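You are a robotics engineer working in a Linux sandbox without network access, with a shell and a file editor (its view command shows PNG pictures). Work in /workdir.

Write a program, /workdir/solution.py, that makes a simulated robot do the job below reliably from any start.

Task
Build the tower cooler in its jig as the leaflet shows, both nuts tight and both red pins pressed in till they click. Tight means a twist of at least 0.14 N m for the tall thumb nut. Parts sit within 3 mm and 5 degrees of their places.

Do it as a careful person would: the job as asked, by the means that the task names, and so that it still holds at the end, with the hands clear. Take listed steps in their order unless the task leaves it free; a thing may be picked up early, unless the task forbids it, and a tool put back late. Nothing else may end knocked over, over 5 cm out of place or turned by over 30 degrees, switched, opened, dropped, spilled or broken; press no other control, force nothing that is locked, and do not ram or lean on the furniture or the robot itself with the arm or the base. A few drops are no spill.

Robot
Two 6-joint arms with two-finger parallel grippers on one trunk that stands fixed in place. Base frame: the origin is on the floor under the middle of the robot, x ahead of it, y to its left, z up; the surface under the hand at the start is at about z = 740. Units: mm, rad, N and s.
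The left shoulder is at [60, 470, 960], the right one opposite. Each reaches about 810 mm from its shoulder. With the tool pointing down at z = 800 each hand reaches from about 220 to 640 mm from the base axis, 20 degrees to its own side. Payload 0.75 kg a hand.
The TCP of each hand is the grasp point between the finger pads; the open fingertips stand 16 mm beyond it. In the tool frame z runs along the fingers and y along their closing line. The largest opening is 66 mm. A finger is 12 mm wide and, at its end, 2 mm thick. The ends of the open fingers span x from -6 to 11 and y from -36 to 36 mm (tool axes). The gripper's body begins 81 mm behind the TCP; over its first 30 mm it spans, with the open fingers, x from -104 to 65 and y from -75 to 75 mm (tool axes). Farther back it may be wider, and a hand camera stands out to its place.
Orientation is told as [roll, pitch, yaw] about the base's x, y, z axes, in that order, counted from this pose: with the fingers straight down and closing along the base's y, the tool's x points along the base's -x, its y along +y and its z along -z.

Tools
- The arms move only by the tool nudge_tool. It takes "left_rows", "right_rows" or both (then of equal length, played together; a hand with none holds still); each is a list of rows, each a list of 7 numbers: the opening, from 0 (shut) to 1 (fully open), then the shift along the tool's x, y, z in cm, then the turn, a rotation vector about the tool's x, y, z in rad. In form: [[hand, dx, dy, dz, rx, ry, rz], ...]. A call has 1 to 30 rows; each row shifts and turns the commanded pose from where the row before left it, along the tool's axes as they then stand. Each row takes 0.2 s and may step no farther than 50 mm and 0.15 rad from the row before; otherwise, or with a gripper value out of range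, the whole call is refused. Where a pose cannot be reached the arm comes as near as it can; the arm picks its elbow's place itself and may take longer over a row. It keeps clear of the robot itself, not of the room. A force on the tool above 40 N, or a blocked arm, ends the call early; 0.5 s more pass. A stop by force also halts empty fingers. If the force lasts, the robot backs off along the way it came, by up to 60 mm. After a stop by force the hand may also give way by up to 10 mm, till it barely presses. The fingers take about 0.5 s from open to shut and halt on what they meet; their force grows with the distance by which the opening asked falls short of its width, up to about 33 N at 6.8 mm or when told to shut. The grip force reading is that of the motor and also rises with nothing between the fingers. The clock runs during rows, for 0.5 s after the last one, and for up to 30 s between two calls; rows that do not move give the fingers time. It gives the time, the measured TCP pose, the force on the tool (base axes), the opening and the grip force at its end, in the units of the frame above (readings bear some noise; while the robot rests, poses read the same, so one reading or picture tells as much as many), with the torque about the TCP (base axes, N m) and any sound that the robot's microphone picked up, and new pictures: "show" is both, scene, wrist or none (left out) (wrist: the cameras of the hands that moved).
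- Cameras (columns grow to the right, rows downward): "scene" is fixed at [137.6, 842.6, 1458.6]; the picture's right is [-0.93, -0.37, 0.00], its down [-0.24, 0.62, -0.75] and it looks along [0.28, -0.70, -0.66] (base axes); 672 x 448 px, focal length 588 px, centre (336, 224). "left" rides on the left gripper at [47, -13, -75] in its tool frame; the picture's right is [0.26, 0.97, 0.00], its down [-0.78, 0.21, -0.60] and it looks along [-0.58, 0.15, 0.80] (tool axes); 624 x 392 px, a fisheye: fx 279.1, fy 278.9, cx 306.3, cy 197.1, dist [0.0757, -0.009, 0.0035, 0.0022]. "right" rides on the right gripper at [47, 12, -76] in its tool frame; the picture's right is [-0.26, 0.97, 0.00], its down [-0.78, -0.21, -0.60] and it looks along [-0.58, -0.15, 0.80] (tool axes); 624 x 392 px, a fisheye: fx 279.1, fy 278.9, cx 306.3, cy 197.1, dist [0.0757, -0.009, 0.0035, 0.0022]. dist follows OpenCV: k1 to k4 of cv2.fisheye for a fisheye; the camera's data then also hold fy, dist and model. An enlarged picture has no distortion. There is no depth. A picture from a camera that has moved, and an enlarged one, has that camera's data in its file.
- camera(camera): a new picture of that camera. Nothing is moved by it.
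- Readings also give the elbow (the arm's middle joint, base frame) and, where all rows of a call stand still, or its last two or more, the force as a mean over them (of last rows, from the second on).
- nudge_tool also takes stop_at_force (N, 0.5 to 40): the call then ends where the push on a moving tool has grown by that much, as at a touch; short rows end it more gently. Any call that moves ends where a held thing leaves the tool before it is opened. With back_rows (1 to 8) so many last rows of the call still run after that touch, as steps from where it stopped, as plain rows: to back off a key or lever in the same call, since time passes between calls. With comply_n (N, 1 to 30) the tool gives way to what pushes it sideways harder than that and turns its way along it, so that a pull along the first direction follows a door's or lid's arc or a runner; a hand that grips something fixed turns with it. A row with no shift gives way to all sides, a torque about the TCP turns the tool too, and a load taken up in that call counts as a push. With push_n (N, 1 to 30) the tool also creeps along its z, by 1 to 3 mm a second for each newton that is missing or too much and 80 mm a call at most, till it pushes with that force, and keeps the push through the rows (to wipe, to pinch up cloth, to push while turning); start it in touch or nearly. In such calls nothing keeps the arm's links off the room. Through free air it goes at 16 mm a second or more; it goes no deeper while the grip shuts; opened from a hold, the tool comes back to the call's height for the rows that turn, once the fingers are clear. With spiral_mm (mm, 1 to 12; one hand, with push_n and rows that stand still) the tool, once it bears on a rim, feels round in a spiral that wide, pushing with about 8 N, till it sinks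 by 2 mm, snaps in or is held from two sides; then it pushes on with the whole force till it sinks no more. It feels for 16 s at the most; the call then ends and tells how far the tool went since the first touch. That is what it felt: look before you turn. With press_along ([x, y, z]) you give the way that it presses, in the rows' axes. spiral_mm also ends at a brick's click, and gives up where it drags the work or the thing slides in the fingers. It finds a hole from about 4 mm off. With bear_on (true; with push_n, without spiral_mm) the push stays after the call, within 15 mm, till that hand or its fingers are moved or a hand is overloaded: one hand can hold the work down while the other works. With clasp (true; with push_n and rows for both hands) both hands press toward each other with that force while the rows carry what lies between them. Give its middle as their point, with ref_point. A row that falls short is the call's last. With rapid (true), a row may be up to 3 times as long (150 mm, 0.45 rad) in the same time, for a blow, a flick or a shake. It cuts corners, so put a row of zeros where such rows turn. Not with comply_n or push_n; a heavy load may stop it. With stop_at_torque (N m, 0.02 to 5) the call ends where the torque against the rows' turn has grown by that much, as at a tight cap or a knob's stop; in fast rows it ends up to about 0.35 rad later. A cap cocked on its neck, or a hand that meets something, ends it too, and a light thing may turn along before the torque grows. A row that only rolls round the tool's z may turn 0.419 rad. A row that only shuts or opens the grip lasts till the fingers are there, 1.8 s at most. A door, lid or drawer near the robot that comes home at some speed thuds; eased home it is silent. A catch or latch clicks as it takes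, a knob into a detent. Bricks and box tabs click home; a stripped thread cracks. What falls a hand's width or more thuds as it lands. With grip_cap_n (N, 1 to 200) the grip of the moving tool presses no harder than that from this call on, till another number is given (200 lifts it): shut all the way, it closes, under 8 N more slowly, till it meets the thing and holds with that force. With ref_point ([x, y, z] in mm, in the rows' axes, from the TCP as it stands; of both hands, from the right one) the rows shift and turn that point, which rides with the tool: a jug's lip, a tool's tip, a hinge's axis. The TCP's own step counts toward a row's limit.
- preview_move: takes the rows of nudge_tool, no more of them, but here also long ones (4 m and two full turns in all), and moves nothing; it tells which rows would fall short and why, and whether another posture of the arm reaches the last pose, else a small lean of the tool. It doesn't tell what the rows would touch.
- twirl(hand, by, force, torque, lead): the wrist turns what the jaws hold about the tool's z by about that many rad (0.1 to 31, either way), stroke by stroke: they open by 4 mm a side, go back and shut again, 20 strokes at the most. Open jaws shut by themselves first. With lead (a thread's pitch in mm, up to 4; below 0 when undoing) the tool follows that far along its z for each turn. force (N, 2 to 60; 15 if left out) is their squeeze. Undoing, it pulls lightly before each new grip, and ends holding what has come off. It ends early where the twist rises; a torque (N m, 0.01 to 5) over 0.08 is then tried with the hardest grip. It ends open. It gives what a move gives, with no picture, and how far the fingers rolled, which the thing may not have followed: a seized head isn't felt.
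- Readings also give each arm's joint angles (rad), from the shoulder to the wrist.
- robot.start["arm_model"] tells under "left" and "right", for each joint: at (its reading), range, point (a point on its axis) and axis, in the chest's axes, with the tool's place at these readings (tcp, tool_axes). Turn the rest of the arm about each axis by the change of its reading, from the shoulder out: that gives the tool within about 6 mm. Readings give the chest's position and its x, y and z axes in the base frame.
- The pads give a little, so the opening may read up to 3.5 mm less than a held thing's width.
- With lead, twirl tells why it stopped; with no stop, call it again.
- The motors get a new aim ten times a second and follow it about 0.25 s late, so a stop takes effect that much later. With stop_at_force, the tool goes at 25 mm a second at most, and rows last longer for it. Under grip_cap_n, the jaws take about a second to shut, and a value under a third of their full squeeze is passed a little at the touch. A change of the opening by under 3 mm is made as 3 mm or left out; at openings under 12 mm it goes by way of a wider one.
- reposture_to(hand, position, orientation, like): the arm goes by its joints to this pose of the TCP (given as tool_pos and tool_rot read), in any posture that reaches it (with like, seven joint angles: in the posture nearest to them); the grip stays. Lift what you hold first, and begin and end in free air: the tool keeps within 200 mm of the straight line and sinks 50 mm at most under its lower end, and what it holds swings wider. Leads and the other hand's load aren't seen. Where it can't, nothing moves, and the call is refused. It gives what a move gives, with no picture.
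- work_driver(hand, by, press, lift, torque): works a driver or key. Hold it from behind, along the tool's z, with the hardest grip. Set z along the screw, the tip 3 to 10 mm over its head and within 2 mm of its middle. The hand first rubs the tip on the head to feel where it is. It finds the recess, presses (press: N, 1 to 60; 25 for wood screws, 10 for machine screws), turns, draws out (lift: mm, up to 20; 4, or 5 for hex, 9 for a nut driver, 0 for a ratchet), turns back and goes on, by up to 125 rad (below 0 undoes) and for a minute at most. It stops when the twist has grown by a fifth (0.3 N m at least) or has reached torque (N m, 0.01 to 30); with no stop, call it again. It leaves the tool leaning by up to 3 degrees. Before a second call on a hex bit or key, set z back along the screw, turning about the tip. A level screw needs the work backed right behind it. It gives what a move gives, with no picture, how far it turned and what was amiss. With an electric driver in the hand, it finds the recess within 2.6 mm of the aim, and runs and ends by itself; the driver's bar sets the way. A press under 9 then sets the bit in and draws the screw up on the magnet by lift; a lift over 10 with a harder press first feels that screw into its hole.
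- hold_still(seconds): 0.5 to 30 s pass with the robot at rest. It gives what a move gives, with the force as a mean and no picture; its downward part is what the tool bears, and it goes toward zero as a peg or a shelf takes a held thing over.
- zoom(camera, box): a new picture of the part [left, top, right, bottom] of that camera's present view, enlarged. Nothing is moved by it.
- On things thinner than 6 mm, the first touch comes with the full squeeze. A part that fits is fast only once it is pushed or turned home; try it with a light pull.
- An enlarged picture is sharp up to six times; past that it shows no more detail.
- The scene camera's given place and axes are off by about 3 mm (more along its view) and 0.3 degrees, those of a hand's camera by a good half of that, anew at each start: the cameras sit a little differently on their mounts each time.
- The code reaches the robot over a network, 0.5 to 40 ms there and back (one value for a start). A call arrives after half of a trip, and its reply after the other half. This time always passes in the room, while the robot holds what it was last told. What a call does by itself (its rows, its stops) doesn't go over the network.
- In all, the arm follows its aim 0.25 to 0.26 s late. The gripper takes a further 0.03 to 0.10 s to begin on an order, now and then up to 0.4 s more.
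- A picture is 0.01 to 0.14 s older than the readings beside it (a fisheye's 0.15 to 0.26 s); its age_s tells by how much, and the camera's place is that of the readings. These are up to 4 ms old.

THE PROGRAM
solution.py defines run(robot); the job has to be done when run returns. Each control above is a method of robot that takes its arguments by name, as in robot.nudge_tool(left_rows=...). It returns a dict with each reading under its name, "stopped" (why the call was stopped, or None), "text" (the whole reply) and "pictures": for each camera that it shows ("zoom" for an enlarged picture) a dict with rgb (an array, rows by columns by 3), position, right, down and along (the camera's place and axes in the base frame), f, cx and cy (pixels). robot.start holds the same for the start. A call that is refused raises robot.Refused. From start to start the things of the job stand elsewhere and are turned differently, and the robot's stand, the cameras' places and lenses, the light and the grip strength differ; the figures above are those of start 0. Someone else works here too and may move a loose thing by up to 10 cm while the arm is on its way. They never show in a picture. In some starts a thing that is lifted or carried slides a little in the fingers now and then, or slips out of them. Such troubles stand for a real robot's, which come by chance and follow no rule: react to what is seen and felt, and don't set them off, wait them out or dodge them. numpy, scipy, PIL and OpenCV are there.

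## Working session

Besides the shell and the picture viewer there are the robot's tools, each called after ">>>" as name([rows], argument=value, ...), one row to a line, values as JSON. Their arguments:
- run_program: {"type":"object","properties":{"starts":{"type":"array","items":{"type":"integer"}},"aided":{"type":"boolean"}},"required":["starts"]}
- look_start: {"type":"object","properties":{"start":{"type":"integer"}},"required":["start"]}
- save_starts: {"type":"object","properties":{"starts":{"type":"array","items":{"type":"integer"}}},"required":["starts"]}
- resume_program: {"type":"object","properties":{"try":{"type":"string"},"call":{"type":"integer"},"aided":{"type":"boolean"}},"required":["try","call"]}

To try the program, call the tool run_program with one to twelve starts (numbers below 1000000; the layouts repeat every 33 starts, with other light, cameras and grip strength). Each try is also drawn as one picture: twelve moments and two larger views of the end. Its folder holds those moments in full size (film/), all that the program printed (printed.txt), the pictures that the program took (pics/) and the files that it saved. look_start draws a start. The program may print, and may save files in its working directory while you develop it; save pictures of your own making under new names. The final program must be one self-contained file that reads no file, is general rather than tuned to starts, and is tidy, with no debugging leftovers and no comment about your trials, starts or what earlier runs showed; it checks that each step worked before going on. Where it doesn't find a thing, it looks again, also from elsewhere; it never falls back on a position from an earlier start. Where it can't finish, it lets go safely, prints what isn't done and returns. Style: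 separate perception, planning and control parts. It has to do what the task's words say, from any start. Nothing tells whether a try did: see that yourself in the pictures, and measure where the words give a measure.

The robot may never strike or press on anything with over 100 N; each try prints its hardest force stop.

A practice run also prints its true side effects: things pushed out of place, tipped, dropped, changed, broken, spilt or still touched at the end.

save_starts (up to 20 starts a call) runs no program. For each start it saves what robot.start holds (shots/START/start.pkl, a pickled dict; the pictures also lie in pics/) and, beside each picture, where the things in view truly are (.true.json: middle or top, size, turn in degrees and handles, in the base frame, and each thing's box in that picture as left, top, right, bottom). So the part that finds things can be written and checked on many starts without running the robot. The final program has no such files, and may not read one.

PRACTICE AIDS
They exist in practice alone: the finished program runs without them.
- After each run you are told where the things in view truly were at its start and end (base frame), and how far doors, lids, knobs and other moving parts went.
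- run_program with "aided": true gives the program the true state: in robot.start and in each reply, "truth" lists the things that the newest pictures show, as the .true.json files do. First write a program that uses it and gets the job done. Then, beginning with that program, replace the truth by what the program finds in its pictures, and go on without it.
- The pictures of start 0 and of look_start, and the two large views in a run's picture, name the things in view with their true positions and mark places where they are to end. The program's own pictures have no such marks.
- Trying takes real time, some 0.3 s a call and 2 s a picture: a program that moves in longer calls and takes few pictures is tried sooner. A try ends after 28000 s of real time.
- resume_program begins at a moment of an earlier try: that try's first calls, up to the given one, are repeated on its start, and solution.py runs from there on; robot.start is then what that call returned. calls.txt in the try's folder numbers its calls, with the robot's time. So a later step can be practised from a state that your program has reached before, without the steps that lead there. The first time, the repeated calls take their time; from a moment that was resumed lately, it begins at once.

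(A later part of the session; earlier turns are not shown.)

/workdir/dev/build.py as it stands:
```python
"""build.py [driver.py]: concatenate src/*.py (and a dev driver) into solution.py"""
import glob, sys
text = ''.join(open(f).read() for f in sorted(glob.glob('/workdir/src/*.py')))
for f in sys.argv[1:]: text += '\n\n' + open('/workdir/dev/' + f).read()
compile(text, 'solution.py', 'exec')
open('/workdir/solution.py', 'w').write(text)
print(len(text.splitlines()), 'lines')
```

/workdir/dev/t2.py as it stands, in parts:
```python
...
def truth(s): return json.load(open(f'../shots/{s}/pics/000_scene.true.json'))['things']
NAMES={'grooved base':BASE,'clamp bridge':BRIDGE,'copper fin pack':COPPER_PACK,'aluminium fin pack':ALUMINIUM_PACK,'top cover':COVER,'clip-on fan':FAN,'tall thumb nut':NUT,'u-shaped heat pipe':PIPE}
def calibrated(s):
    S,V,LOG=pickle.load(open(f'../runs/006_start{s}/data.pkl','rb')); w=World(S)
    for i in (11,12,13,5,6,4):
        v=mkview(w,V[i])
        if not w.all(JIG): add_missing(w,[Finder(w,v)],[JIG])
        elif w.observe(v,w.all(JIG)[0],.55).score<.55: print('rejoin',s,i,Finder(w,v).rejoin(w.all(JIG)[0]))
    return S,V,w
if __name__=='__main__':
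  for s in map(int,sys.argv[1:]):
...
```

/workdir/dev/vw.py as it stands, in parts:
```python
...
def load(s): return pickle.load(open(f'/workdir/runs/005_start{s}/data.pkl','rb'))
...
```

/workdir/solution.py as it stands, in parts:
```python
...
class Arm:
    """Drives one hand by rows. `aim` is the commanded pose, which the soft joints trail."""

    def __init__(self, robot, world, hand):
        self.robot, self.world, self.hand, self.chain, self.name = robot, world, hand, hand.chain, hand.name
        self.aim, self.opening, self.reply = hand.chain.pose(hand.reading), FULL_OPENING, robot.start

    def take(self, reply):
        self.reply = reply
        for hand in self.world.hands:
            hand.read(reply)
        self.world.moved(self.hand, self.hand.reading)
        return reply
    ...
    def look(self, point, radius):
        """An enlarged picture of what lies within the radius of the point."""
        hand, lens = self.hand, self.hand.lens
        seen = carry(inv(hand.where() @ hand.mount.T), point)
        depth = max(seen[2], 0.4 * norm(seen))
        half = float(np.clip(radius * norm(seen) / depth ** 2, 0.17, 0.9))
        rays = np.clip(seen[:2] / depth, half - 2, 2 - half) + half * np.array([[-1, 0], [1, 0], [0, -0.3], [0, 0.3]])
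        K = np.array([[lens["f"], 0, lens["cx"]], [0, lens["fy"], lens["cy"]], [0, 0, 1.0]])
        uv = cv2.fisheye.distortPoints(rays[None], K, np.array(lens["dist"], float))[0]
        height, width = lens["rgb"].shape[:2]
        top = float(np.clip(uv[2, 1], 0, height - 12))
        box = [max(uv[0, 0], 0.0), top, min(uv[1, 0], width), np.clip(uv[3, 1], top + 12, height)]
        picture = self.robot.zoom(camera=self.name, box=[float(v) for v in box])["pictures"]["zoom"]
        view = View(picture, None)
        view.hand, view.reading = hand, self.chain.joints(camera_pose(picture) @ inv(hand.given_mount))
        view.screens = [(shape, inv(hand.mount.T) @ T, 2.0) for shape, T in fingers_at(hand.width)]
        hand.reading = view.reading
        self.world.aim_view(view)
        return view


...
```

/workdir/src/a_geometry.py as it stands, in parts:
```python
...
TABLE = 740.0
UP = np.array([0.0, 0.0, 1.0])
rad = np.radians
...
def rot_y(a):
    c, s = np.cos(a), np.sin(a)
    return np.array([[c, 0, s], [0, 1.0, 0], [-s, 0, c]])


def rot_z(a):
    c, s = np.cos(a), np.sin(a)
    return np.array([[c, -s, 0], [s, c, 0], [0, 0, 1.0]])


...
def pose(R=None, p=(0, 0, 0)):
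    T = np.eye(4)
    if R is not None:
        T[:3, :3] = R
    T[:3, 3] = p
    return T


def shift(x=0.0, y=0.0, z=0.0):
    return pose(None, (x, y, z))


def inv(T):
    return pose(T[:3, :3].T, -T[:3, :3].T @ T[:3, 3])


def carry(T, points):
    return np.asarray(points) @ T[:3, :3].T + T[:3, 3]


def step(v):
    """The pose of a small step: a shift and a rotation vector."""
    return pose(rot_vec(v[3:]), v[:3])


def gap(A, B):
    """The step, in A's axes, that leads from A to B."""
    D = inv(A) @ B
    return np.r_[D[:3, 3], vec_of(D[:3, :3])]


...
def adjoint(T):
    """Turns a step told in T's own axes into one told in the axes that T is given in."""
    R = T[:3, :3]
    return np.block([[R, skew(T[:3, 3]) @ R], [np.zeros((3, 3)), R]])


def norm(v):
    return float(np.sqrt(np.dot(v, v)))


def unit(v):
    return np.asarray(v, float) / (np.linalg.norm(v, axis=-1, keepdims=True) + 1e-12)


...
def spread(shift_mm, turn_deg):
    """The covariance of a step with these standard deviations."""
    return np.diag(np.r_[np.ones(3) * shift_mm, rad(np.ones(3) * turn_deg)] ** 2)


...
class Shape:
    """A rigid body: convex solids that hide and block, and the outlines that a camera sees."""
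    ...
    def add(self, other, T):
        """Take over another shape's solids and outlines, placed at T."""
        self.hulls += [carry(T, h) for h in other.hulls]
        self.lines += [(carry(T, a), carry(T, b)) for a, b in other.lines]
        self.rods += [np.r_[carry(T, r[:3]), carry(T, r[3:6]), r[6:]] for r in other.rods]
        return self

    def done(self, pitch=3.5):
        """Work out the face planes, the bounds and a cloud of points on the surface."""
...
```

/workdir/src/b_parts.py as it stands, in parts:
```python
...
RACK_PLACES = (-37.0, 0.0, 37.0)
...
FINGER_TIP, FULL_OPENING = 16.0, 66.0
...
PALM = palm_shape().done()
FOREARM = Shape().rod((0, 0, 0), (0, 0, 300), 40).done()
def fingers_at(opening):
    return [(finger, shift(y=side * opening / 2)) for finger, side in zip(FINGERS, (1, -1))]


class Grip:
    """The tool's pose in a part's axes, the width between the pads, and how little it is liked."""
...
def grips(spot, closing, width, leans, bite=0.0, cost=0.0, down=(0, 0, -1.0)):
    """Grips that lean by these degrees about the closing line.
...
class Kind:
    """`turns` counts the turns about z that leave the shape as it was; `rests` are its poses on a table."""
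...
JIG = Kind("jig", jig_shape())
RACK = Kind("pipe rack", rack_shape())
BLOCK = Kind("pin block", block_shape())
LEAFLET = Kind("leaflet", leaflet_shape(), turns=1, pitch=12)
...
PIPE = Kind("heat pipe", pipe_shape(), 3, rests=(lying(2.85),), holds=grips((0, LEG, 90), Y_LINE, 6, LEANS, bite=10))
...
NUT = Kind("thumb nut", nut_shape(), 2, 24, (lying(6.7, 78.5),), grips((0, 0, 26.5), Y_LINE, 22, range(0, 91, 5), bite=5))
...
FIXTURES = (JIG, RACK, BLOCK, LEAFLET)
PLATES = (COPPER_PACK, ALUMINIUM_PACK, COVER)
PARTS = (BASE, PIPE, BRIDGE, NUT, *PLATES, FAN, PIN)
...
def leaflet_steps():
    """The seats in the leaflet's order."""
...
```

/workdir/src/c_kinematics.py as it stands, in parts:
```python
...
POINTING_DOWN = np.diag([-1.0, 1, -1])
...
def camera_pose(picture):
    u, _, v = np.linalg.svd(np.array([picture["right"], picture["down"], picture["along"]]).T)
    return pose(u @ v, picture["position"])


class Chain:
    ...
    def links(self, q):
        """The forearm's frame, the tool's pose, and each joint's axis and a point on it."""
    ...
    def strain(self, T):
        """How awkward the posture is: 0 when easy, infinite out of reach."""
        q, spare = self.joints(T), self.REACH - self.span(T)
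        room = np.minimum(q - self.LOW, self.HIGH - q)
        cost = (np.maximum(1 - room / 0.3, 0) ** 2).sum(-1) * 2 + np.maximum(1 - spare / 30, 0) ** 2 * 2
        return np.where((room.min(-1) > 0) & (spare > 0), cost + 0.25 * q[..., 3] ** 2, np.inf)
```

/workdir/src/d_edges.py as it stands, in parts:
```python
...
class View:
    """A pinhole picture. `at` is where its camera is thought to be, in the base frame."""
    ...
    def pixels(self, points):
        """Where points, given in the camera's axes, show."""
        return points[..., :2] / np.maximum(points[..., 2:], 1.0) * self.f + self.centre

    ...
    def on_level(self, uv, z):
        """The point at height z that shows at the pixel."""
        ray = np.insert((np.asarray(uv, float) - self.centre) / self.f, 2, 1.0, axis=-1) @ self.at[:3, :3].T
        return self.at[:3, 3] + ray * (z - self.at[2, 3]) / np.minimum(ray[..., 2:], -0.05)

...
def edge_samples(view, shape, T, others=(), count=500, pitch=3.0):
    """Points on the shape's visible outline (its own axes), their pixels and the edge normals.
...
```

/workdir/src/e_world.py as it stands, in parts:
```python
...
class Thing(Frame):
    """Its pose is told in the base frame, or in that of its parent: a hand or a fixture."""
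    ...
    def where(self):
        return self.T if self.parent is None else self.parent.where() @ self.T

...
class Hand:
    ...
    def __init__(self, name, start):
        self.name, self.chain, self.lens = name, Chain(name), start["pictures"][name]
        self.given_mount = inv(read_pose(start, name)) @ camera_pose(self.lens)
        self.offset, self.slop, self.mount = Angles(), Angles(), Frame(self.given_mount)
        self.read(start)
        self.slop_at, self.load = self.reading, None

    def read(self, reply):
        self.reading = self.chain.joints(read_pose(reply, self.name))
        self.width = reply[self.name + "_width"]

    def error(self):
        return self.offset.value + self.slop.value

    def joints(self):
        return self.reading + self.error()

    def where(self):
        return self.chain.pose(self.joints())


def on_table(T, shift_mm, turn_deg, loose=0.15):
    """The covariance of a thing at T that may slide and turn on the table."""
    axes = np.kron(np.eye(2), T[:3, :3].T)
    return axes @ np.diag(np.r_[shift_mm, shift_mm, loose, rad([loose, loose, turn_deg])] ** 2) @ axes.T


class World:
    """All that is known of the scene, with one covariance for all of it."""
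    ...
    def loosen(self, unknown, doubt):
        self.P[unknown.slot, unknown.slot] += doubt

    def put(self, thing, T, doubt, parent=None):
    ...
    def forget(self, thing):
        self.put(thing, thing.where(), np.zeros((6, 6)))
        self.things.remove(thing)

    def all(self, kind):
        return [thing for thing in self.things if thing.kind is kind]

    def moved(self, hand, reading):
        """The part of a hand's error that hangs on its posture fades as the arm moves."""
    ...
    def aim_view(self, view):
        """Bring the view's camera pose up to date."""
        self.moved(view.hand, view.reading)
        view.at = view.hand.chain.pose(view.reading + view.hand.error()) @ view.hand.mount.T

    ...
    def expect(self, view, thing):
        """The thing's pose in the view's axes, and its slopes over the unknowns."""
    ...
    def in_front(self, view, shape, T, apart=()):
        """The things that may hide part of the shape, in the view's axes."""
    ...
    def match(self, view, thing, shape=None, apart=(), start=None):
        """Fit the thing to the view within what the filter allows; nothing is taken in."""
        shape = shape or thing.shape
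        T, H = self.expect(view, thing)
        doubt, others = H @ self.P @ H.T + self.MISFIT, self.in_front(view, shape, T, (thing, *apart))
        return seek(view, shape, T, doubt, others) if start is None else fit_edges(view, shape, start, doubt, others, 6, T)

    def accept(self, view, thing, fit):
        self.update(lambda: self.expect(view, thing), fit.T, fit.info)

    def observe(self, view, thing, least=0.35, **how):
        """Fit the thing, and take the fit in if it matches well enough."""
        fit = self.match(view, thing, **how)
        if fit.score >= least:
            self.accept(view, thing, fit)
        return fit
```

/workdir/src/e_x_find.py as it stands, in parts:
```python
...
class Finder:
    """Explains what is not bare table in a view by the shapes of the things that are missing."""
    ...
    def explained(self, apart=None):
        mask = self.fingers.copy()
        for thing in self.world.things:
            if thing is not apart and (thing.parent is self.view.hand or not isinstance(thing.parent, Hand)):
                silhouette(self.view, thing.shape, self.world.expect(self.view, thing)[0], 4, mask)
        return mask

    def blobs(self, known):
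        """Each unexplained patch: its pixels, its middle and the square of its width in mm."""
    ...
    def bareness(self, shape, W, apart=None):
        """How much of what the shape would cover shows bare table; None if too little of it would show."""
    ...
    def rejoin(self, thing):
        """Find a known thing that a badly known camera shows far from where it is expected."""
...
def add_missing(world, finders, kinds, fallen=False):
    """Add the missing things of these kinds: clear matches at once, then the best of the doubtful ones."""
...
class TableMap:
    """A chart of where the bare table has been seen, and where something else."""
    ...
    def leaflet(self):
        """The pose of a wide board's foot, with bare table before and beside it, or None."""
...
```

```bash
cd /workdir && cat > src/f_plan.py <<'E'


# =====================================================================================
# Planning: room, viewpoints, routes and grips
# =====================================================================================

class Mishap(Exception):
    """A step went otherwise than planned; it may work when tried again."""


TRUNK = Shape().box((60, 125), 400, (TABLE, 960)).done(15)


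def lean_of(T):
    return np.arccos(np.clip(-T[..., 2, 2], -1, 1))


class Room:
    """The space that the things leave free as they stand now, above the given floor."""

    def __init__(self, world, apart=(), floor=TABLE):
        self.clouds = [TRUNK.cloud] + [carry(thing.where(), thing.shape.cloud) for thing in world.things
                                       if thing not in apart and not isinstance(thing.parent, Hand)]
        self.lows, self.highs = (np.array([limit(cloud, 0) for cloud in self.clouds]) for limit in (np.min, np.max))
        self.floor = floor

    def distance(self, shape, W, limit, floor_spare=0.0):
        corners = carry(W, shape.corners)
        low, high = corners.min(0), corners.max(0)
        least = min(limit, low[2] - self.floor + floor_spare)
        for index in np.flatnonzero((self.lows < high + limit).all(1) & (self.highs > low - limit).all(1)):
            cloud = self.clouds[index]
            cloud = cloud[((cloud > low - limit) & (cloud < high + limit)).all(1)]
            if len(cloud) and least > -3:
                least = min(least, shape.distance(carry(inv(W), cloud), max(least, 0.1)))
        return least

    def clearance(self, chain, q, opening, limit=8.0, load=None):
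        """The room round the arm; the farther a link is from the fingers, the more it needs."""
        forearm, T, _, _ = chain.links(q)
        bodies = [(shape, T @ U, 0.0, 3.0) for shape, U in fingers_at(opening)]
        bodies += [(PALM, T, 2.0, 0.0), (FOREARM, forearm, 10.0, 0.0)]
        if load is not None:
            bodies.append((load.shape, T @ load.T, 0.0, 0.0))
        for shape, W, spare, floor_spare in bodies:
            limit = min(limit, self.distance(shape, W, limit + spare, floor_spare) - spare)
            if limit < -2:
                break
        return limit


def viewpoint(room, hand, point, distance, unlike=()):
    """Joint angles at which the camera looks down on the point, otherwise than from the given tool poses."""
    chain, eye, slant = hand.chain, hand.mount.T[:3, 3], rad(14)
    back = np.arctan2(*(chain.shoulder - point)[1::-1])
    ways = [(0.0, 0.0)] + list(itertools.product(rad([14, 27, 40, 52]), back + rad([0, 45, -45, 100, -100, 180])))
    turns = np.array([rot_z(side) @ rot_y(tilt) @ rot_z(roll) @ POINTING_DOWN @ rot_y(slant)
                      for tilt, side in ways for roll in rad(np.arange(0, 360, 24))])
    poses = np.array([pose(R, point - R @ (eye + distance * rot_y(-slant)[:, 2])) for R in turns])
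    angles, rays = chain.joints(poses), turns @ rot_y(-slant)[:, 2]
    cost = chain.strain(poses) + (np.arccos(np.clip(-rays[:, 2], -1, 1)) / 0.4) ** 2
    cost += 0.4 * np.abs(angles - hand.joints()).max(1)
    for T in unlike:
        cost += 3 * np.exp(np.einsum("ijk,jk->i", turns, T[:3, :3]) - 3)
        cost += 2 * np.exp(-(np.linalg.norm(rays - T[:3, :3] @ rot_y(-slant)[:, 2], axis=1) / 0.25) ** 2)
    for index in np.argsort(cost)[:60]:
        if np.isfinite(cost[index]) and room.clearance(chain, angles[index], FULL_OPENING, 25) > 20:
            return angles[index]
    return None


def between(chain, a, b, pitch=12.0):
    """Joint angles from a to b, b included, in small steps of the tool."""
    travel = norm(chain.pose(a)[:3, 3] - chain.pose(b)[:3, 3]) + 150 * np.abs(b - a).max()
    return list(np.linspace(a, b, int(travel / pitch) + 2)[1:])


def straight(chain, A, B, pitch=5.0):
    """Joint angles along the tool's straight line from A to B, B included."""
    change = gap(A, B)
    count = int((norm(change[:3]) + 150 * norm(change[3:])) / pitch) + 1
    return list(chain.joints(np.array([A @ step(change * t) for t in np.arange(1, count + 1) / count]), 602))


def route(room, hand, start, end, opening):
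    """The lowest way between two postures that keeps clear of everything."""
    chain = hand.chain
    A, B = chain.pose(start), chain.pose(end)
    if norm(A[:3, 3] - B[:3, 3]) < 1 and np.abs(start - end).max() < 0.01:
        return [end]
    roomy = 14.0
    ends = [room.clearance(chain, q, opening, roomy, hand.load) for q in (start, end)]

    def free(path):
        tools = np.array([chain.pose(q)[:3, 3] for q in [start] + path])
        run = np.cumsum(np.linalg.norm(np.diff(tools, axis=0), axis=1) + 60 * np.abs(np.diff([start] + path, axis=0)).max(1))
        need = np.minimum(roomy, np.minimum(ends[0] + 0.08 * run, ends[1] + 0.08 * (run[-1] - run)) - 1.5)
        order = np.argsort(np.arange(len(path)) * 0.618 % 1)
        return all(room.clearance(chain, path[i], opening, max(need[i], 0) + 0.5, hand.load) >= need[i] for i in order)

    def rise(T, level, backwards):
        way = -T[:3, 2] if backwards else UP
        return shift(*(way * max(level - T[2, 3], 0) / max(way[2], 0.5))) @ T

    lowest = min(A[2, 3], B[2, 3])
    for level, backwards in itertools.product(lowest + np.array([0, 25, 55, 90, 130, 175, 230, 300]), (False, True)):
        up, down = (straight(chain, T, rise(T, level, backwards), 10) for T in (A, B))
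        path = up + between(chain, up[-1], down[-1]) + down[-2::-1] + [end]
        if free(path):
            return path
    raise Mishap(f"no free way for the {hand.name} hand")


class Holds:
    """What it costs one hand to hold a kind of part at each of some poses, by each of its grips.

    The tool has to get to the given heights over the pose and `back` behind it. Reach is
    weighed at once; room is checked only for the holds that come into question."""

    def __init__(self, room, hand, kind, poses, heights, back, gap_mm, lean_weight, grips=None):
        self.room, self.hand, self.heights, self.back, self.gap = room, hand, heights, back, gap_mm
        self.grips = kind.grips if grips is None else grips
        self.parts = np.array(poses)[:, None] @ kind.twins
        self.tools = self.parts[:, None] @ np.array([grip.T for grip in self.grips])[:, None]
        lean = lean_of(self.tools)
        self.cost = np.where(lean < rad(80), lean_weight * lean ** 2, np.inf)
        self.cost += np.max([hand.chain.strain(T) for T in self.stations(self.tools)], axis=0)
        self.checked = np.zeros(self.cost.shape, bool)

    def stations(self, T):
        return [shift(z=h) @ T for h in self.heights] + ([T @ shift(z=-self.back)] if self.back else [])

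    def best(self):
        """The least cost for each pose and grip."""
        return self.cost.min(2)

    def choice(self, place, grip):
        return place, grip, int(self.cost[place, grip].argmin())

    def confirm(self, place, grip):
        """Whether the best twin's cost already counts its room; if not, it does from now on."""
        index, chain = self.choice(place, grip), self.hand.chain
        if self.checked[index]:
            return True
        room, opening = 5.0, min(self.grips[grip].width + 2 * self.gap, FULL_OPENING)
        for T in self.stations(self.tools[index]):
            room = min(room, self.room.clearance(chain, chain.joints(T), opening, room)) if room > 0.8 else room
        self.cost[index] += ((5 - room) / 2.5) ** 2 if room > 0.8 else np.inf
        self.checked[index] = True
        return False


class Transfer:
    """One hand's move of a part from one of the `take` poses to one of the `put` poses, in one grip."""

    def __init__(self, take, put):
        self.take, self.put, self.hand = take, put, take.hand
        self.liking = np.array([grip.cost for grip in take.grips])

    def costs(self):
        """The cost for each pair of poses and each grip."""
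        return self.take.best()[:, None] + self.put.best()[None] + self.liking

    def confirm(self, source, target, grip):
        return self.take.confirm(source, grip) and self.put.confirm(target, grip)

    def plan(self, source, target, grip, cost):
        _, _, twin = index = self.take.choice(source, grip)
        part = self.take.parts[source, 0]
        chosen = self.take.grips[grip]
        return Move(self.hand, source, Grip(inv(part) @ self.take.tools[index], chosen.width, chosen.cost),
                    self.put.parts[target, 0], cost)


class Move:
    """Which hand takes which of the candidates in which grip, and where it puts it."""

    def __init__(self, hand, source, grip, target, cost):
        self.hand, self.source, self.grip, self.target, self.cost = hand, source, grip, target, cost


def cheapest(transfers):
    """The best single move of any of the hands, or None."""
    while True:
        costs = np.array([transfer.costs() for transfer in transfers])
        which, *index = np.unravel_index(costs.argmin(), costs.shape)
        if not np.isfinite(costs.min()):
            return None
        if transfers[which].confirm(*index):
            return transfers[which].plan(*index, float(costs.min()))


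def cheapest_relay(firsts, seconds):
    """The first of the best two moves that meet at a pose on the table, or None."""
    while True:
        there = np.array([transfer.costs() for transfer in firsts])
        onward = np.array([transfer.costs() for transfer in seconds])
        total = there.min((0, 1, 3)) + onward.min((0, 2, 3))
        spot = int(total.argmin())
        if not np.isfinite(total[spot]):
            return None
        one, source, grip = np.unravel_index(there[:, :, spot].argmin(), there[:, :, spot].shape)
        two, target, regrip = np.unravel_index(onward[:, spot].argmin(), onward[:, spot].shape)
        if firsts[one].confirm(source, spot, grip) and seconds[two].confirm(spot, target, regrip):
            return firsts[one].plan(source, spot, grip, float(total[spot]))


class Planner:
    """Chooses how to get a part to its seat."""

    BACK_OFF, PICK_GAP, RELEASE_GAP = 55.0, 5.0, 3.0

    def __init__(self, world, table):
        self.world, self.table = world, table

    def taking(self, room, hand, kind, poses, lift=30.0):
        return Holds(room, hand, kind, poses, (0, lift), self.BACK_OFF, self.PICK_GAP, 2.0)

    def seating(self, room, hand, seat, target, grips=None):
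        heights = seat.short, (seat.short + seat.entry) / 2, seat.entry + 25
        return Holds(room, hand, seat.kind, [target], heights, 0, self.RELEASE_GAP, 4.0, grips)

    def laying(self, room, hand, kind, poses, grips=None):
        return Holds(room, hand, kind, poses, (0, 30), 0, self.PICK_GAP, 2.0, grips)

    def free_spots(self, room, kind, near, count=5):
        """Points on the table with room for the kind, about the given point and apart from each other."""
        table, taken = self.table, np.ones(self.table.SIZE, np.uint8)
        for cloud in room.clouds:
            cells = np.clip(((cloud[:, :2] - table.CORNER) / table.CELL).round().astype(int), 0, np.array(table.SIZE) - 1)
            taken[cells[:, 0], cells[:, 1]] = 0
        free = cv2.distanceTransform(cv2.erode(taken, np.ones((3, 3))), cv2.DIST_L2, 5) * table.CELL + table.CELL
        spare = np.minimum(free, table.inland() - 10) - kind.shape.radius
        cost = np.linalg.norm(table.points[..., :2] - near[:2], axis=2) + 4 * np.maximum(30 - spare, 0)
        cost[spare < 4] = np.inf
        spots = []
        while len(spots) < count and np.isfinite(cost.min()):
            spots.append(table.points[np.unravel_index(cost.argmin(), cost.shape)])
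            cost[np.linalg.norm(table.points - spots[-1], axis=2) < 60] = np.inf
        return spots

    def resting_poses(self, room, kind, near):
        """The kind's usual rest at some free spots, turned every way."""
        rest = kind.rests[0]
        middle = carry(rest, kind.shape.middle) * (1, 1, 0)
        yaws = rad(np.arange(0, 360 / (len(kind.twins) if rest[2, 2] > 0.99 else 1), 22.5))
        return [pose(rot_z(yaw), spot - rot_z(yaw) @ middle) @ rest
                for spot in self.free_spots(room, kind, near) for yaw in yaws]

    def moves(self, thing, seat, target):
        """The best direct move of the thing to its seat, and a function for the best way by a relay."""
        world, kind = self.world, thing.kind
        room = Room(world, [thing])
        lift = 45.0 if thing.parent else 30.0
        takes = [self.taking(room, hand, kind, [thing.where()], lift) for hand in world.hands]
        seats = [self.seating(room, hand, seat, target) for hand in world.hands]

        def by_relay():
            reaching = [take.hand for take in takes if np.isfinite(take.cost).any()]
            near = np.array([310.0, 0]) if len(reaching) != 1 else np.array([310.0, -40.0 * reaching[0].chain.side])
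            poses = self.resting_poses(room, kind, near)
            return poses and cheapest_relay(
                [Transfer(take, self.laying(room, take.hand, kind, poses)) for take in takes],
                [Transfer(self.taking(room, put.hand, kind, poses), put) for put in seats])

        return cheapest([Transfer(*pair) for pair in zip(takes, seats)]), by_relay
E
cat > src/g_arm.py <<'E'


# =====================================================================================
# Control: moving one arm and taking its pictures
# =====================================================================================

class Slipped(Mishap):
    """The part has left the fingers."""


class Arm:
    """Drives one hand by rows.

    A soft joint trails its command by an amount that hangs on the way it last moved, its
    `heading`. That amount is added to every command; `trim` learns what the model lacks."""

    def __init__(self, robot, world, hand):
        self.robot, self.world, self.hand, self.chain, self.name = robot, world, hand, hand.chain, hand.name
        self.opening, self.reply = FULL_OPENING, robot.start
        self.goal = self.turning_point = self.command = hand.reading
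        self.heading, self.trim = np.ones(6), np.zeros((2, 6))
        self.parked = False

    def take(self, reply):
        self.reply = reply
        for hand in self.world.hands:
            hand.read(reply)
        self.world.moved(self.hand, self.hand.reading)
        return reply

    def trailing(self, reading):
        _, T, axes, points = self.chain.links(reading)
        weight = 1.6 + (points[2] - points[1] + T[:3, 3] - points[3]) @ np.cross(axes[1], UP) / 208
        back, ahead = rad([[-0.12, -weight, -0.6, -0.1, -0.2, -0.15], [0.12, -0.12 * weight, -0.1, 0.1, 0.12, 0.15]]) + self.trim
        return np.where(self.heading > 0, ahead, back)

    def command_for(self, reading):
        """The command that brings the joints on from the last goal to these readings."""
        travel = (reading - self.turning_point) * self.heading
        self.heading = np.where(travel < -rad(0.06), -self.heading, self.heading)
        self.turning_point = np.where((travel > 0) | (travel < -rad(0.06)), reading, self.turning_point)
        self.trim *= np.exp(-np.abs(reading - self.goal) * (3, 0.7, 1.5, 3, 3, 3))
        self.goal = reading
        return reading + self.trailing(reading)

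    def reposture(self, reading):
        """Go by the joints to these readings; that also makes the commanded pose known again."""
        command = self.command_for(reading)
        T = self.chain.pose(command)
        turn = Rotation.from_matrix(T[:3, :3] @ POINTING_DOWN).as_euler("xyz")
        self.take(self.robot.reposture_to(hand=self.name, position=T[:3, 3].tolist(), orientation=turn.tolist(),
                                          like=np.insert(command, 2, 0).tolist()))
        self.command = command

    def rows_to(self, commands):
        """Rows through the commands, split where a step would be too long."""
        rows, aim = [], self.chain.pose(self.command)
        for self.command in commands:
            start, end = aim, self.chain.pose(self.command)
            change = gap(start, end)
            parts = int(max(norm(change[:3]) / 49, norm(change[3:]) / 0.148)) + 1
            for part in range(1, parts + 1):
                row, aim = gap(aim, start @ step(change * part / parts)), start @ step(change * part / parts)
                rows.append([self.opening / FULL_OPENING, *(row[:3] / 10).tolist(), *row[3:].tolist()])
        return rows

    def send(self, commands, **options):
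        """Play the commands. A stop that was not asked for, or a lost load, is a mishap."""
        rows, held = self.rows_to(commands), self.hand.width
        for first in range(0, len(rows), 30):
            reply = self.take(self.robot.nudge_tool(**{self.name + "_rows": rows[first:first + 30]}, **options))
            if reply["stopped"] or options:
                debug("stopped", reply["stopped"], options)
                self.reposture(self.hand.reading)
            if self.hand.load and self.opening == 0 and self.hand.width < min(held, self.gripped) - 2.5:
                raise Slipped(f"the {self.hand.load.kind} slipped out of the {self.name} hand")
            if reply["stopped"] and not options:
                raise Mishap(f"the {self.name} arm was stopped: {reply['stopped']}")
        return reply

    def follow(self, path, speed=200.0, rest=0):
        """Move along true joint angles at this speed (mm/s), more slowly near both ends."""
        self.parked = False
        path = np.array([self.goal] + [q - self.hand.error() for q in path])
        tools = [self.chain.pose(q) for q in path]
        steps = [gap(A, B) for A, B in zip(tools, tools[1:])]
        run = np.r_[0, np.cumsum([max(norm(s[:3]), 300 * norm(s[3:])) + 1e-6 for s in steps])]
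        pace = np.minimum(0.2 * speed, 14 + 0.6 * np.minimum(run, run[-1] - run))
        time = np.r_[0, np.cumsum(np.diff(run) * 2 / (pace[1:] + pace[:-1]))]
        marks = np.linspace(0, time[-1], int(time[-1] + 0.8) + 1 + (time[-1] < 0.2))[1:]
        commands = [self.command_for(np.array([np.interp(mark, time, joint) for joint in path.T])) for mark in marks]
        return self.send(commands + commands[-1:] * rest)

    def planned(self):
        """The true joint angles that the arm was last sent to."""
        return self.goal + self.hand.error()

    def line(self, T, speed=100.0, rest=0):
        return self.follow(straight(self.chain, self.chain.pose(self.planned()), T), speed, rest)

    def travel(self, room, q, rest=1):
        opening = self.hand.width if self.hand.load else max(self.opening, self.hand.width)
        return self.follow(route(room, self.hand, self.planned(), q, opening), 200.0, rest)

    def settle(self, T, within, turn=1.0, slack=2.0, point=(0, 0, FINGER_TIP), tries=6):
        """In free air, bring a point of the tool to within so many mm of its place, `slack` in height."""
        hand = self.hand
        for _ in range(tries):
            miss = carry(hand.where(), point) - carry(T, point)
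            tilt = np.degrees(norm(gap(T, hand.where())[3:]))
            debug("settle", miss, round(tilt, 2))
            if norm(miss[:2]) < within and abs(miss[2]) < slack and tilt < turn:
                return True
            side = (self.heading > 0).astype(int), np.arange(6)
            self.trim[side] += 0.8 * (self.command - hand.reading - self.trailing(hand.reading))
            goal = self.chain.joints(shift(z=np.clip(miss[2], -0.6 * slack, 0.6 * slack)) @ T) - hand.error()
            turned = (goal - hand.reading) * self.heading < -rad([0.03, 0.15, 0.1, 0.08, 0.08, 0.15])
            self.heading = np.where(turned, -self.heading, self.heading)
            self.goal = self.turning_point = goal
            self.send([goal + self.trailing(goal)])
        return False

    def set_opening(self, opening, rows=1):
        self.opening = float(np.clip(opening, 0, FULL_OPENING))
        self.send([self.command] * rows)
        self.gripped = self.hand.width

    def look(self, point, radius):
        """An enlarged picture of what lies within the radius of the point."""
        hand, lens = self.hand, self.hand.lens
        seen = carry(inv(hand.where() @ hand.mount.T), point)
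        depth = max(seen[2], 0.4 * norm(seen))
        half = float(np.clip(radius * norm(seen) / depth ** 2, 0.17, 0.9))
        rays = np.clip(seen[:2] / depth, half - 2, 2 - half) + half * np.array([[-1, 0], [1, 0], [0, -0.3], [0, 0.3]])
        K = np.array([[lens["f"], 0, lens["cx"]], [0, lens["fy"], lens["cy"]], [0, 0, 1.0]])
        uv = cv2.fisheye.distortPoints(rays[None], K, np.array(lens["dist"], float))[0]
        height, width = lens["rgb"].shape[:2]
        top = float(np.clip(uv[2, 1], 0, height - 12))
        box = [max(uv[0, 0], 0.0), top, min(uv[1, 0], width), np.clip(uv[3, 1], top + 12, height)]
        picture = self.robot.zoom(camera=self.name, box=[float(v) for v in box])["pictures"]["zoom"]
        view = View(picture, None)
        view.hand, view.reading = hand, self.chain.joints(camera_pose(picture) @ inv(hand.given_mount))
        view.screens = [(shape, inv(hand.mount.T) @ T, 2.0) for shape, T in fingers_at(hand.width)]
        hand.reading = view.reading
        self.world.aim_view(view)
        return view
E
cat > src/h_scout.py <<'E'


# =====================================================================================
# Control: looking round the table
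# =====================================================================================

class Stuck(Exception):
    """The job cannot be finished."""


class Scout:
    """Moves the cameras about, to calibrate them on the jig and to find what is missing."""

    def __init__(self, world, arms):
        self.world, self.arms, self.table, self.charted = world, arms, TableMap(), False

    def room(self, apart=()):
        """Until the table is charted, all that may stand on it is kept clear of."""
        return Room(self.world, apart, TABLE if self.charted else TABLE + 125)

    def park(self, arm):
        side = arm.chain.side
        if not arm.parked:
            arm.opening = FULL_OPENING if arm.hand.width > 40 else arm.opening
            arm.travel(self.room(), arm.chain.joints(pose(rot_z(-side) @ POINTING_DOWN, (260, -470 * side, 1030))), 0)
            arm.parked = True

    def call(self, hand):
        """The hand's arm, with the other one out of its way."""
        for arm in self.arms:
            if arm.hand is not hand:
                self.park(arm)
        return next(arm for arm in self.arms if arm.hand is hand)

    def visit(self, hand, point, distance, radius, unlike=()):
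        """A view of the point from about that far, or None if the hand cannot get one."""
        q = viewpoint(self.room(), hand, point, distance, unlike)
        if q is None:
            return None
        arm = self.call(hand)
        arm.opening = FULL_OPENING
        arm.travel(self.room(), q)
        return arm.look(point, radius)

    def find_jig(self, hand):
        """Get the jig into a view of this hand, whose errors are not known yet."""
        world, side, earlier = self.world, -hand.chain.side, []
        for x, y in ((450, 0), (420, 60 * side), (480, 200 * side), (400, -120 * side), (500, 0)):
            point = world.all(JIG)[0].middle() if world.all(JIG) else np.array([x, y, TABLE])
            view = self.visit(hand, point, 340 if world.all(JIG) else 430, 170 if world.all(JIG) else 270, earlier)
            if view:
                earlier.append(hand.where())
                finder = Finder(world, view)
                if world.all(JIG) and finder.rejoin(world.all(JIG)[0]):
                    return earlier[-1:]
                if not world.all(JIG):
                    add_missing(world, [finder], [JIG])
                    if world.all(JIG):
                        return earlier[-1:]
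        raise Stuck("the jig was not found")

    def calibrate(self, hand):
        """Look at the jig from several sides, which shows the errors of the joints and of the camera's mount."""
        earlier, good = self.find_jig(hand), 0
        jig = self.world.all(JIG)[0]
        for _ in range(7):
            view = self.visit(hand, jig.middle(), 280, 120, earlier)
            if view and good < 3:
                earlier.append(hand.where())
                good += self.world.observe(view, jig, 0.55).score >= 0.55 or Finder(self.world, view).rejoin(jig)
                debug_view(self.world, view, "calibrate")
            if good == 3:
                return
        raise Stuck(f"the {hand.name} camera could not be calibrated")

    def stations(self, hand):
        """Points on the table from which a hand's half of it is seen."""
        middle, side = self.world.all(JIG)[0].T[:3, 3], -hand.chain.side
        return [middle + (x, side * y, 0) for x, y in ((-110, 130), (130, 130), (130, 400), (-110, 400))]

    def survey(self):
        world, finders = self.world, []
        for arm in self.arms:
            arm.reposture(arm.hand.reading)
        for hand in world.hands:
            self.calibrate(hand)
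            views = [self.visit(hand, point, 390, 240) for point in self.stations(hand)]
            finders += [Finder(world, view) for view in views if view]
        self.chart(finders)
        for finder in finders: debug_view(world, finder.view, "survey")
        for kind in (LEAFLET, RACK, BLOCK, *PARTS):
            self.seek(kind, kind.count, needed=kind not in (LEAFLET, BLOCK))
        self.charted = True

    def chart(self, finders, fallen=False):
        """Enter in the world what these views show."""
        world = self.world
        for finder in finders:
            world.aim_view(finder.view)
            self.table.add(finder)
        foot = None if world.all(LEAFLET) else self.table.leaflet()
        if foot is not None:
            world.put(Thing(LEAFLET, foot), foot, on_table(foot, 4, 1))
        add_missing(world, finders, [RACK])
        add_missing(world, finders, [BLOCK, *(kind for kind in PARTS if fallen or kind is not PIPE)], fallen)
        self.riddles = [finder.view.on_level(uv.mean(0), TABLE + 8) for finder in finders
                        for uv, area in finder.blobs(finder.explained()) if area > 150]

    def scan(self, view, fallen=False):
        """Check the loose things that the view shows, drop those that are gone, and add the missing."""
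        world, finder = self.world, Finder(self.world, view)
        for thing in [thing for thing in world.things if thing.parent is None and thing.kind in PARTS]:
            if finder.bareness(thing.shape, thing.T, thing) is not None:
                world.loosen(thing, on_table(thing.T, 1.5, 2, 0))
                fit = world.observe(view, thing, 0.45)
                if fit.score < 0.45 and (finder.bareness(thing.shape, thing.T, thing) or 0) > 0.45:
                    debug("gone", thing.kind, thing.T[:3, 3])
                    world.forget(thing)
        self.chart([finder], fallen)
        debug_view(world, view, "scan")

    def nearest_hand(self, point):
        return min(self.world.hands, key=lambda hand: norm(hand.chain.shoulder - point))

    def seek(self, kind, count, near=None, fallen=False, needed=True):
        """Look till that many things of the kind are known: near a point first, then everywhere."""
        world = self.world
        inland = self.table.inland()
        cell = lambda p: tuple(np.clip(((p[:2] - self.table.CORNER) / self.table.CELL).astype(int), 0, np.array(inland.shape) - 1))
        riddles = []
        for point in self.riddles:
            if inland[cell(point)] > 15 and all(norm(point - other) > 90 for other in riddles):
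                riddles.append(point)
        everywhere = [(point, 380, 235) for hand in world.hands for point in self.stations(hand)]
        spots = [(near, 300, 185)] * 2 if near is not None else [(point, 300, 150) for point in riddles[:6]]
        earlier = {}
        for point, distance, radius in spots + (everywhere * 2 if needed else everywhere[1::4]):
            if len(world.all(kind)) >= count:
                return
            hand, before = self.nearest_hand(point), earlier.setdefault(tuple(point), [])
            view = self.visit(hand, point, distance, radius, before or [hand.where()])
            if view:
                before.append(hand.where())
                self.scan(view, fallen)
        if needed and len(world.all(kind)) < count:
            raise Stuck(f"a {kind} was not found")
E
cat > src/i_job.py <<'E'


# =====================================================================================
# Control: the job
# =====================================================================================

class Job:
    def __init__(self, robot):
        self.robot, self.world = robot, World(robot.start)
        self.arms = [Arm(robot, self.world, hand) for hand in self.world.hands]
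        self.scout = Scout(self.world, self.arms)
        self.planner = Planner(self.world, self.scout.table)
        self.to_do, self.built = leaflet_steps(), []

    # ------------------------------------------------------------------ seeing

    def see_jig(self, view):
        """Fit the jig together with all that is built in it."""
        whole = Shape().add(JIG.shape, pose())
        for thing in self.built:
            whole.add(thing.shape, thing.T)
        fit = self.world.observe(view, self.jig, 0.3, shape=whole.done(1000), apart=self.built)
        debug("jig fit", round(fit.score, 2), fit.samples, self.jig.T[:3, 3])
        return fit.score >= 0.3

    def see_load(self, view, thing):
        """Fit the held part, which may have slid in the fingers."""
        world = self.world
        world.loosen(thing, self.play(thing, (0.7, 0.1, 0.7), (0.4, 1.5, 0.4)))
        before = thing.T
        fit = world.match(view, thing)
        if fit.score < 0.5:
            world.loosen(thing, self.play(thing, (3, 0.3, 3), (1, 9, 2)))
            pad = shift(z=FINGER_TIP - 5)
            starts = [inv(view.hand.mount.T) @ pad @ pose(rot_y(rad(a))) @ inv(pad) @ thing.T for a in range(-24, 25, 4)]
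            fit = max([fit, world.match(view, thing)] + [world.match(view, thing, start=T) for T in starts], key=lambda f: f.score)
        if fit.score > 0.3:
            world.accept(view, thing, fit)
        debug("load fit", round(fit.score, 2), fit.samples, show(gap(inv(before), inv(thing.T))))
        return fit.score > 0.3

    @staticmethod
    def play(thing, shift_mm, turn_deg):
        """The covariance of a held part from its play about the pads, told in the tool's axes."""
        axes = adjoint(inv(thing.T) @ shift(z=FINGER_TIP - 5))
        return axes @ spread(np.array(shift_mm), np.array(turn_deg)) @ axes.T

    # ------------------------------------------------------------------ taking

    def pick(self, arm, thing, grip):
        world, hand, chain = self.world, arm.hand, arm.chain
        room = Room(world, [thing])
        gap_mm = next((g for g in (8, 6.5) if room.clearance(chain, chain.joints(thing.where() @ grip.T), grip.width + 2 * g) > 3), 5)
        arm.opening = FULL_OPENING if grip.width < 20 and thing.parent is None and room.clearance(
            chain, chain.joints(thing.where() @ grip.T @ shift(z=-Planner.BACK_OFF)), FULL_OPENING) > 7 else min(grip.width + 2 * gap_mm, FULL_OPENING)
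        arm.travel(Room(world), chain.joints(thing.where() @ grip.T @ shift(z=-Planner.BACK_OFF)))
        view = arm.look(thing.middle(), thing.shape.radius + 22)
        if thing.parent is None:
            world.loosen(thing, on_table(thing.T, 2.5, 6 if thing.kind.round else 2.5, 0))
        else:
            world.observe(view, thing.parent)
        before = thing.where()
        fit = world.observe(view, thing)
        debug("pick fit", thing.kind, round(fit.score, 2), fit.samples, show(gap(before, thing.where())))
        debug_view(world, view, "pick")
        if fit.score < 0.35:
            raise Misplaced(thing)
        T = thing.where() @ grip.T
        arm.opening = min(grip.width + 2 * gap_mm, FULL_OPENING)
        arm.line(T @ shift(z=-16))
        arm.settle(T @ shift(z=-16), 1.5, 1.5, 3)
        arm.line(T, 50)
        arm.settle(T, 1.5, 1.5, 1.0, tries=3)
        slid = gap(T, hand.where()) * (1, 0, 1, 0, 1, 0)
        arm.set_opening(0)
        debug("gripped", hand.width, arm.reply[arm.name + "_grasp_force"], show(gap(T, hand.where())))
        if not -5 < hand.width - grip.width < 3:
            arm.set_opening(grip.width + 2 * gap_mm if hand.width < grip.width else FULL_OPENING)
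            arm.line(T @ shift(z=-Planner.BACK_OFF))
            raise Misplaced(thing)
        lift = 45 if thing.parent else 20
        thing.T = inv(grip.T @ step(slid))
        world.put(thing, thing.T, self.play(thing, (1.5, 0.8, 1.5), (1.5, 3, 2)), hand)
        arm.line(shift(z=lift) @ T, 60)

    # ------------------------------------------------------------------ putting

    def hold_for(self, holds):
        """The best of the part's twin poses for the grip it is held in, or None."""
        while np.isfinite(holds.cost).any():
            place = int(holds.best()[:, 0].argmin())
            if holds.confirm(place, 0):
                return holds.parts[place, holds.choice(place, 0)[2]]
        return None

    def release(self, arm, thing, W, doubt, parent=None, rise=30.0):
        arm.set_opening(arm.hand.width + 2 * Planner.RELEASE_GAP + 2)
        self.world.put(thing, W, doubt, parent)
        arm.line(shift(z=rise) @ arm.hand.where(), 80, rest=1)

    def lay_down(self, arm, thing, poses):
        """Put the held part on the table, at the best of these poses."""
        world, hand = self.world, arm.hand
        self.see_load(arm.look(thing.middle(), thing.shape.radius + 20), thing)
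        W = self.hold_for(self.planner.laying(Room(world), hand, thing.kind, poses, [Grip(inv(thing.T), hand.width, 0)]))
        if W is None:
            raise Mishap(f"the {thing.kind} cannot be put down as it is held")
        T = W @ inv(thing.T)
        arm.travel(Room(world), arm.chain.joints(shift(z=25) @ T), 0)
        arm.line(shift(z=8) @ T)
        arm.settle(shift(z=8) @ T, 2.5, 1.5, 2)
        arm.line(shift(z=-2.5) @ T, 40)
        W = shift(*(thing.where() - W)[:2, 3]) @ W
        self.release(arm, thing, W, on_table(W, 2, 3))

    def line_up(self, arm, thing, seat):
        """Bring the held part over its seat and measure both; gives the seat's twin that it faces."""
        world, hand, chain = self.world, arm.hand, arm.chain
        W = self.hold_for(self.planner.seating(Room(world), hand, seat, self.jig.T @ seat.T, [Grip(inv(thing.T), hand.width, 0)]))
        if W is None:
            raise Mishap(f"the {thing.kind} cannot be seated as it is held")
        target = inv(self.jig.T) @ W
        T = self.jig.T @ shift(seat.aside, 0, seat.entry + 16) @ target @ inv(thing.T)
        if thing.kind in PLATES:
            peek = shift(*(-40 * unit(T[:3, 0] * (1, 1, 0)))) @ T
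            T = peek if np.isfinite(chain.strain(peek)) else T
        arm.travel(Room(world), chain.joints(T))
        self.measure(arm, thing, seat)
        return target

    def measure(self, arm, thing, seat):
        mouth = carry(self.jig.T @ seat.T, (0, 0, seat.entry / 2))
        view = arm.look((thing.middle() + mouth) / 2, max(thing.shape.radius + 15, 60))
        seen = self.see_load(view, thing), self.see_jig(view)
        debug_view(self.world, view, "over")
        return all(seen)

    def insert(self, arm, thing, seat, target):
        """Lower the held part into its seat, feeling for the way where it meets something."""
        def tool(height, x=0.0, y=0.0, yaw=0.0):
            return self.jig.T @ shift(x, y, height) @ target @ pose(rot_z(yaw)) @ inv(thing.T)

        def height():
            offset = (inv(self.jig.T) @ thing.where())[:3, 3] - target[:3, 3]
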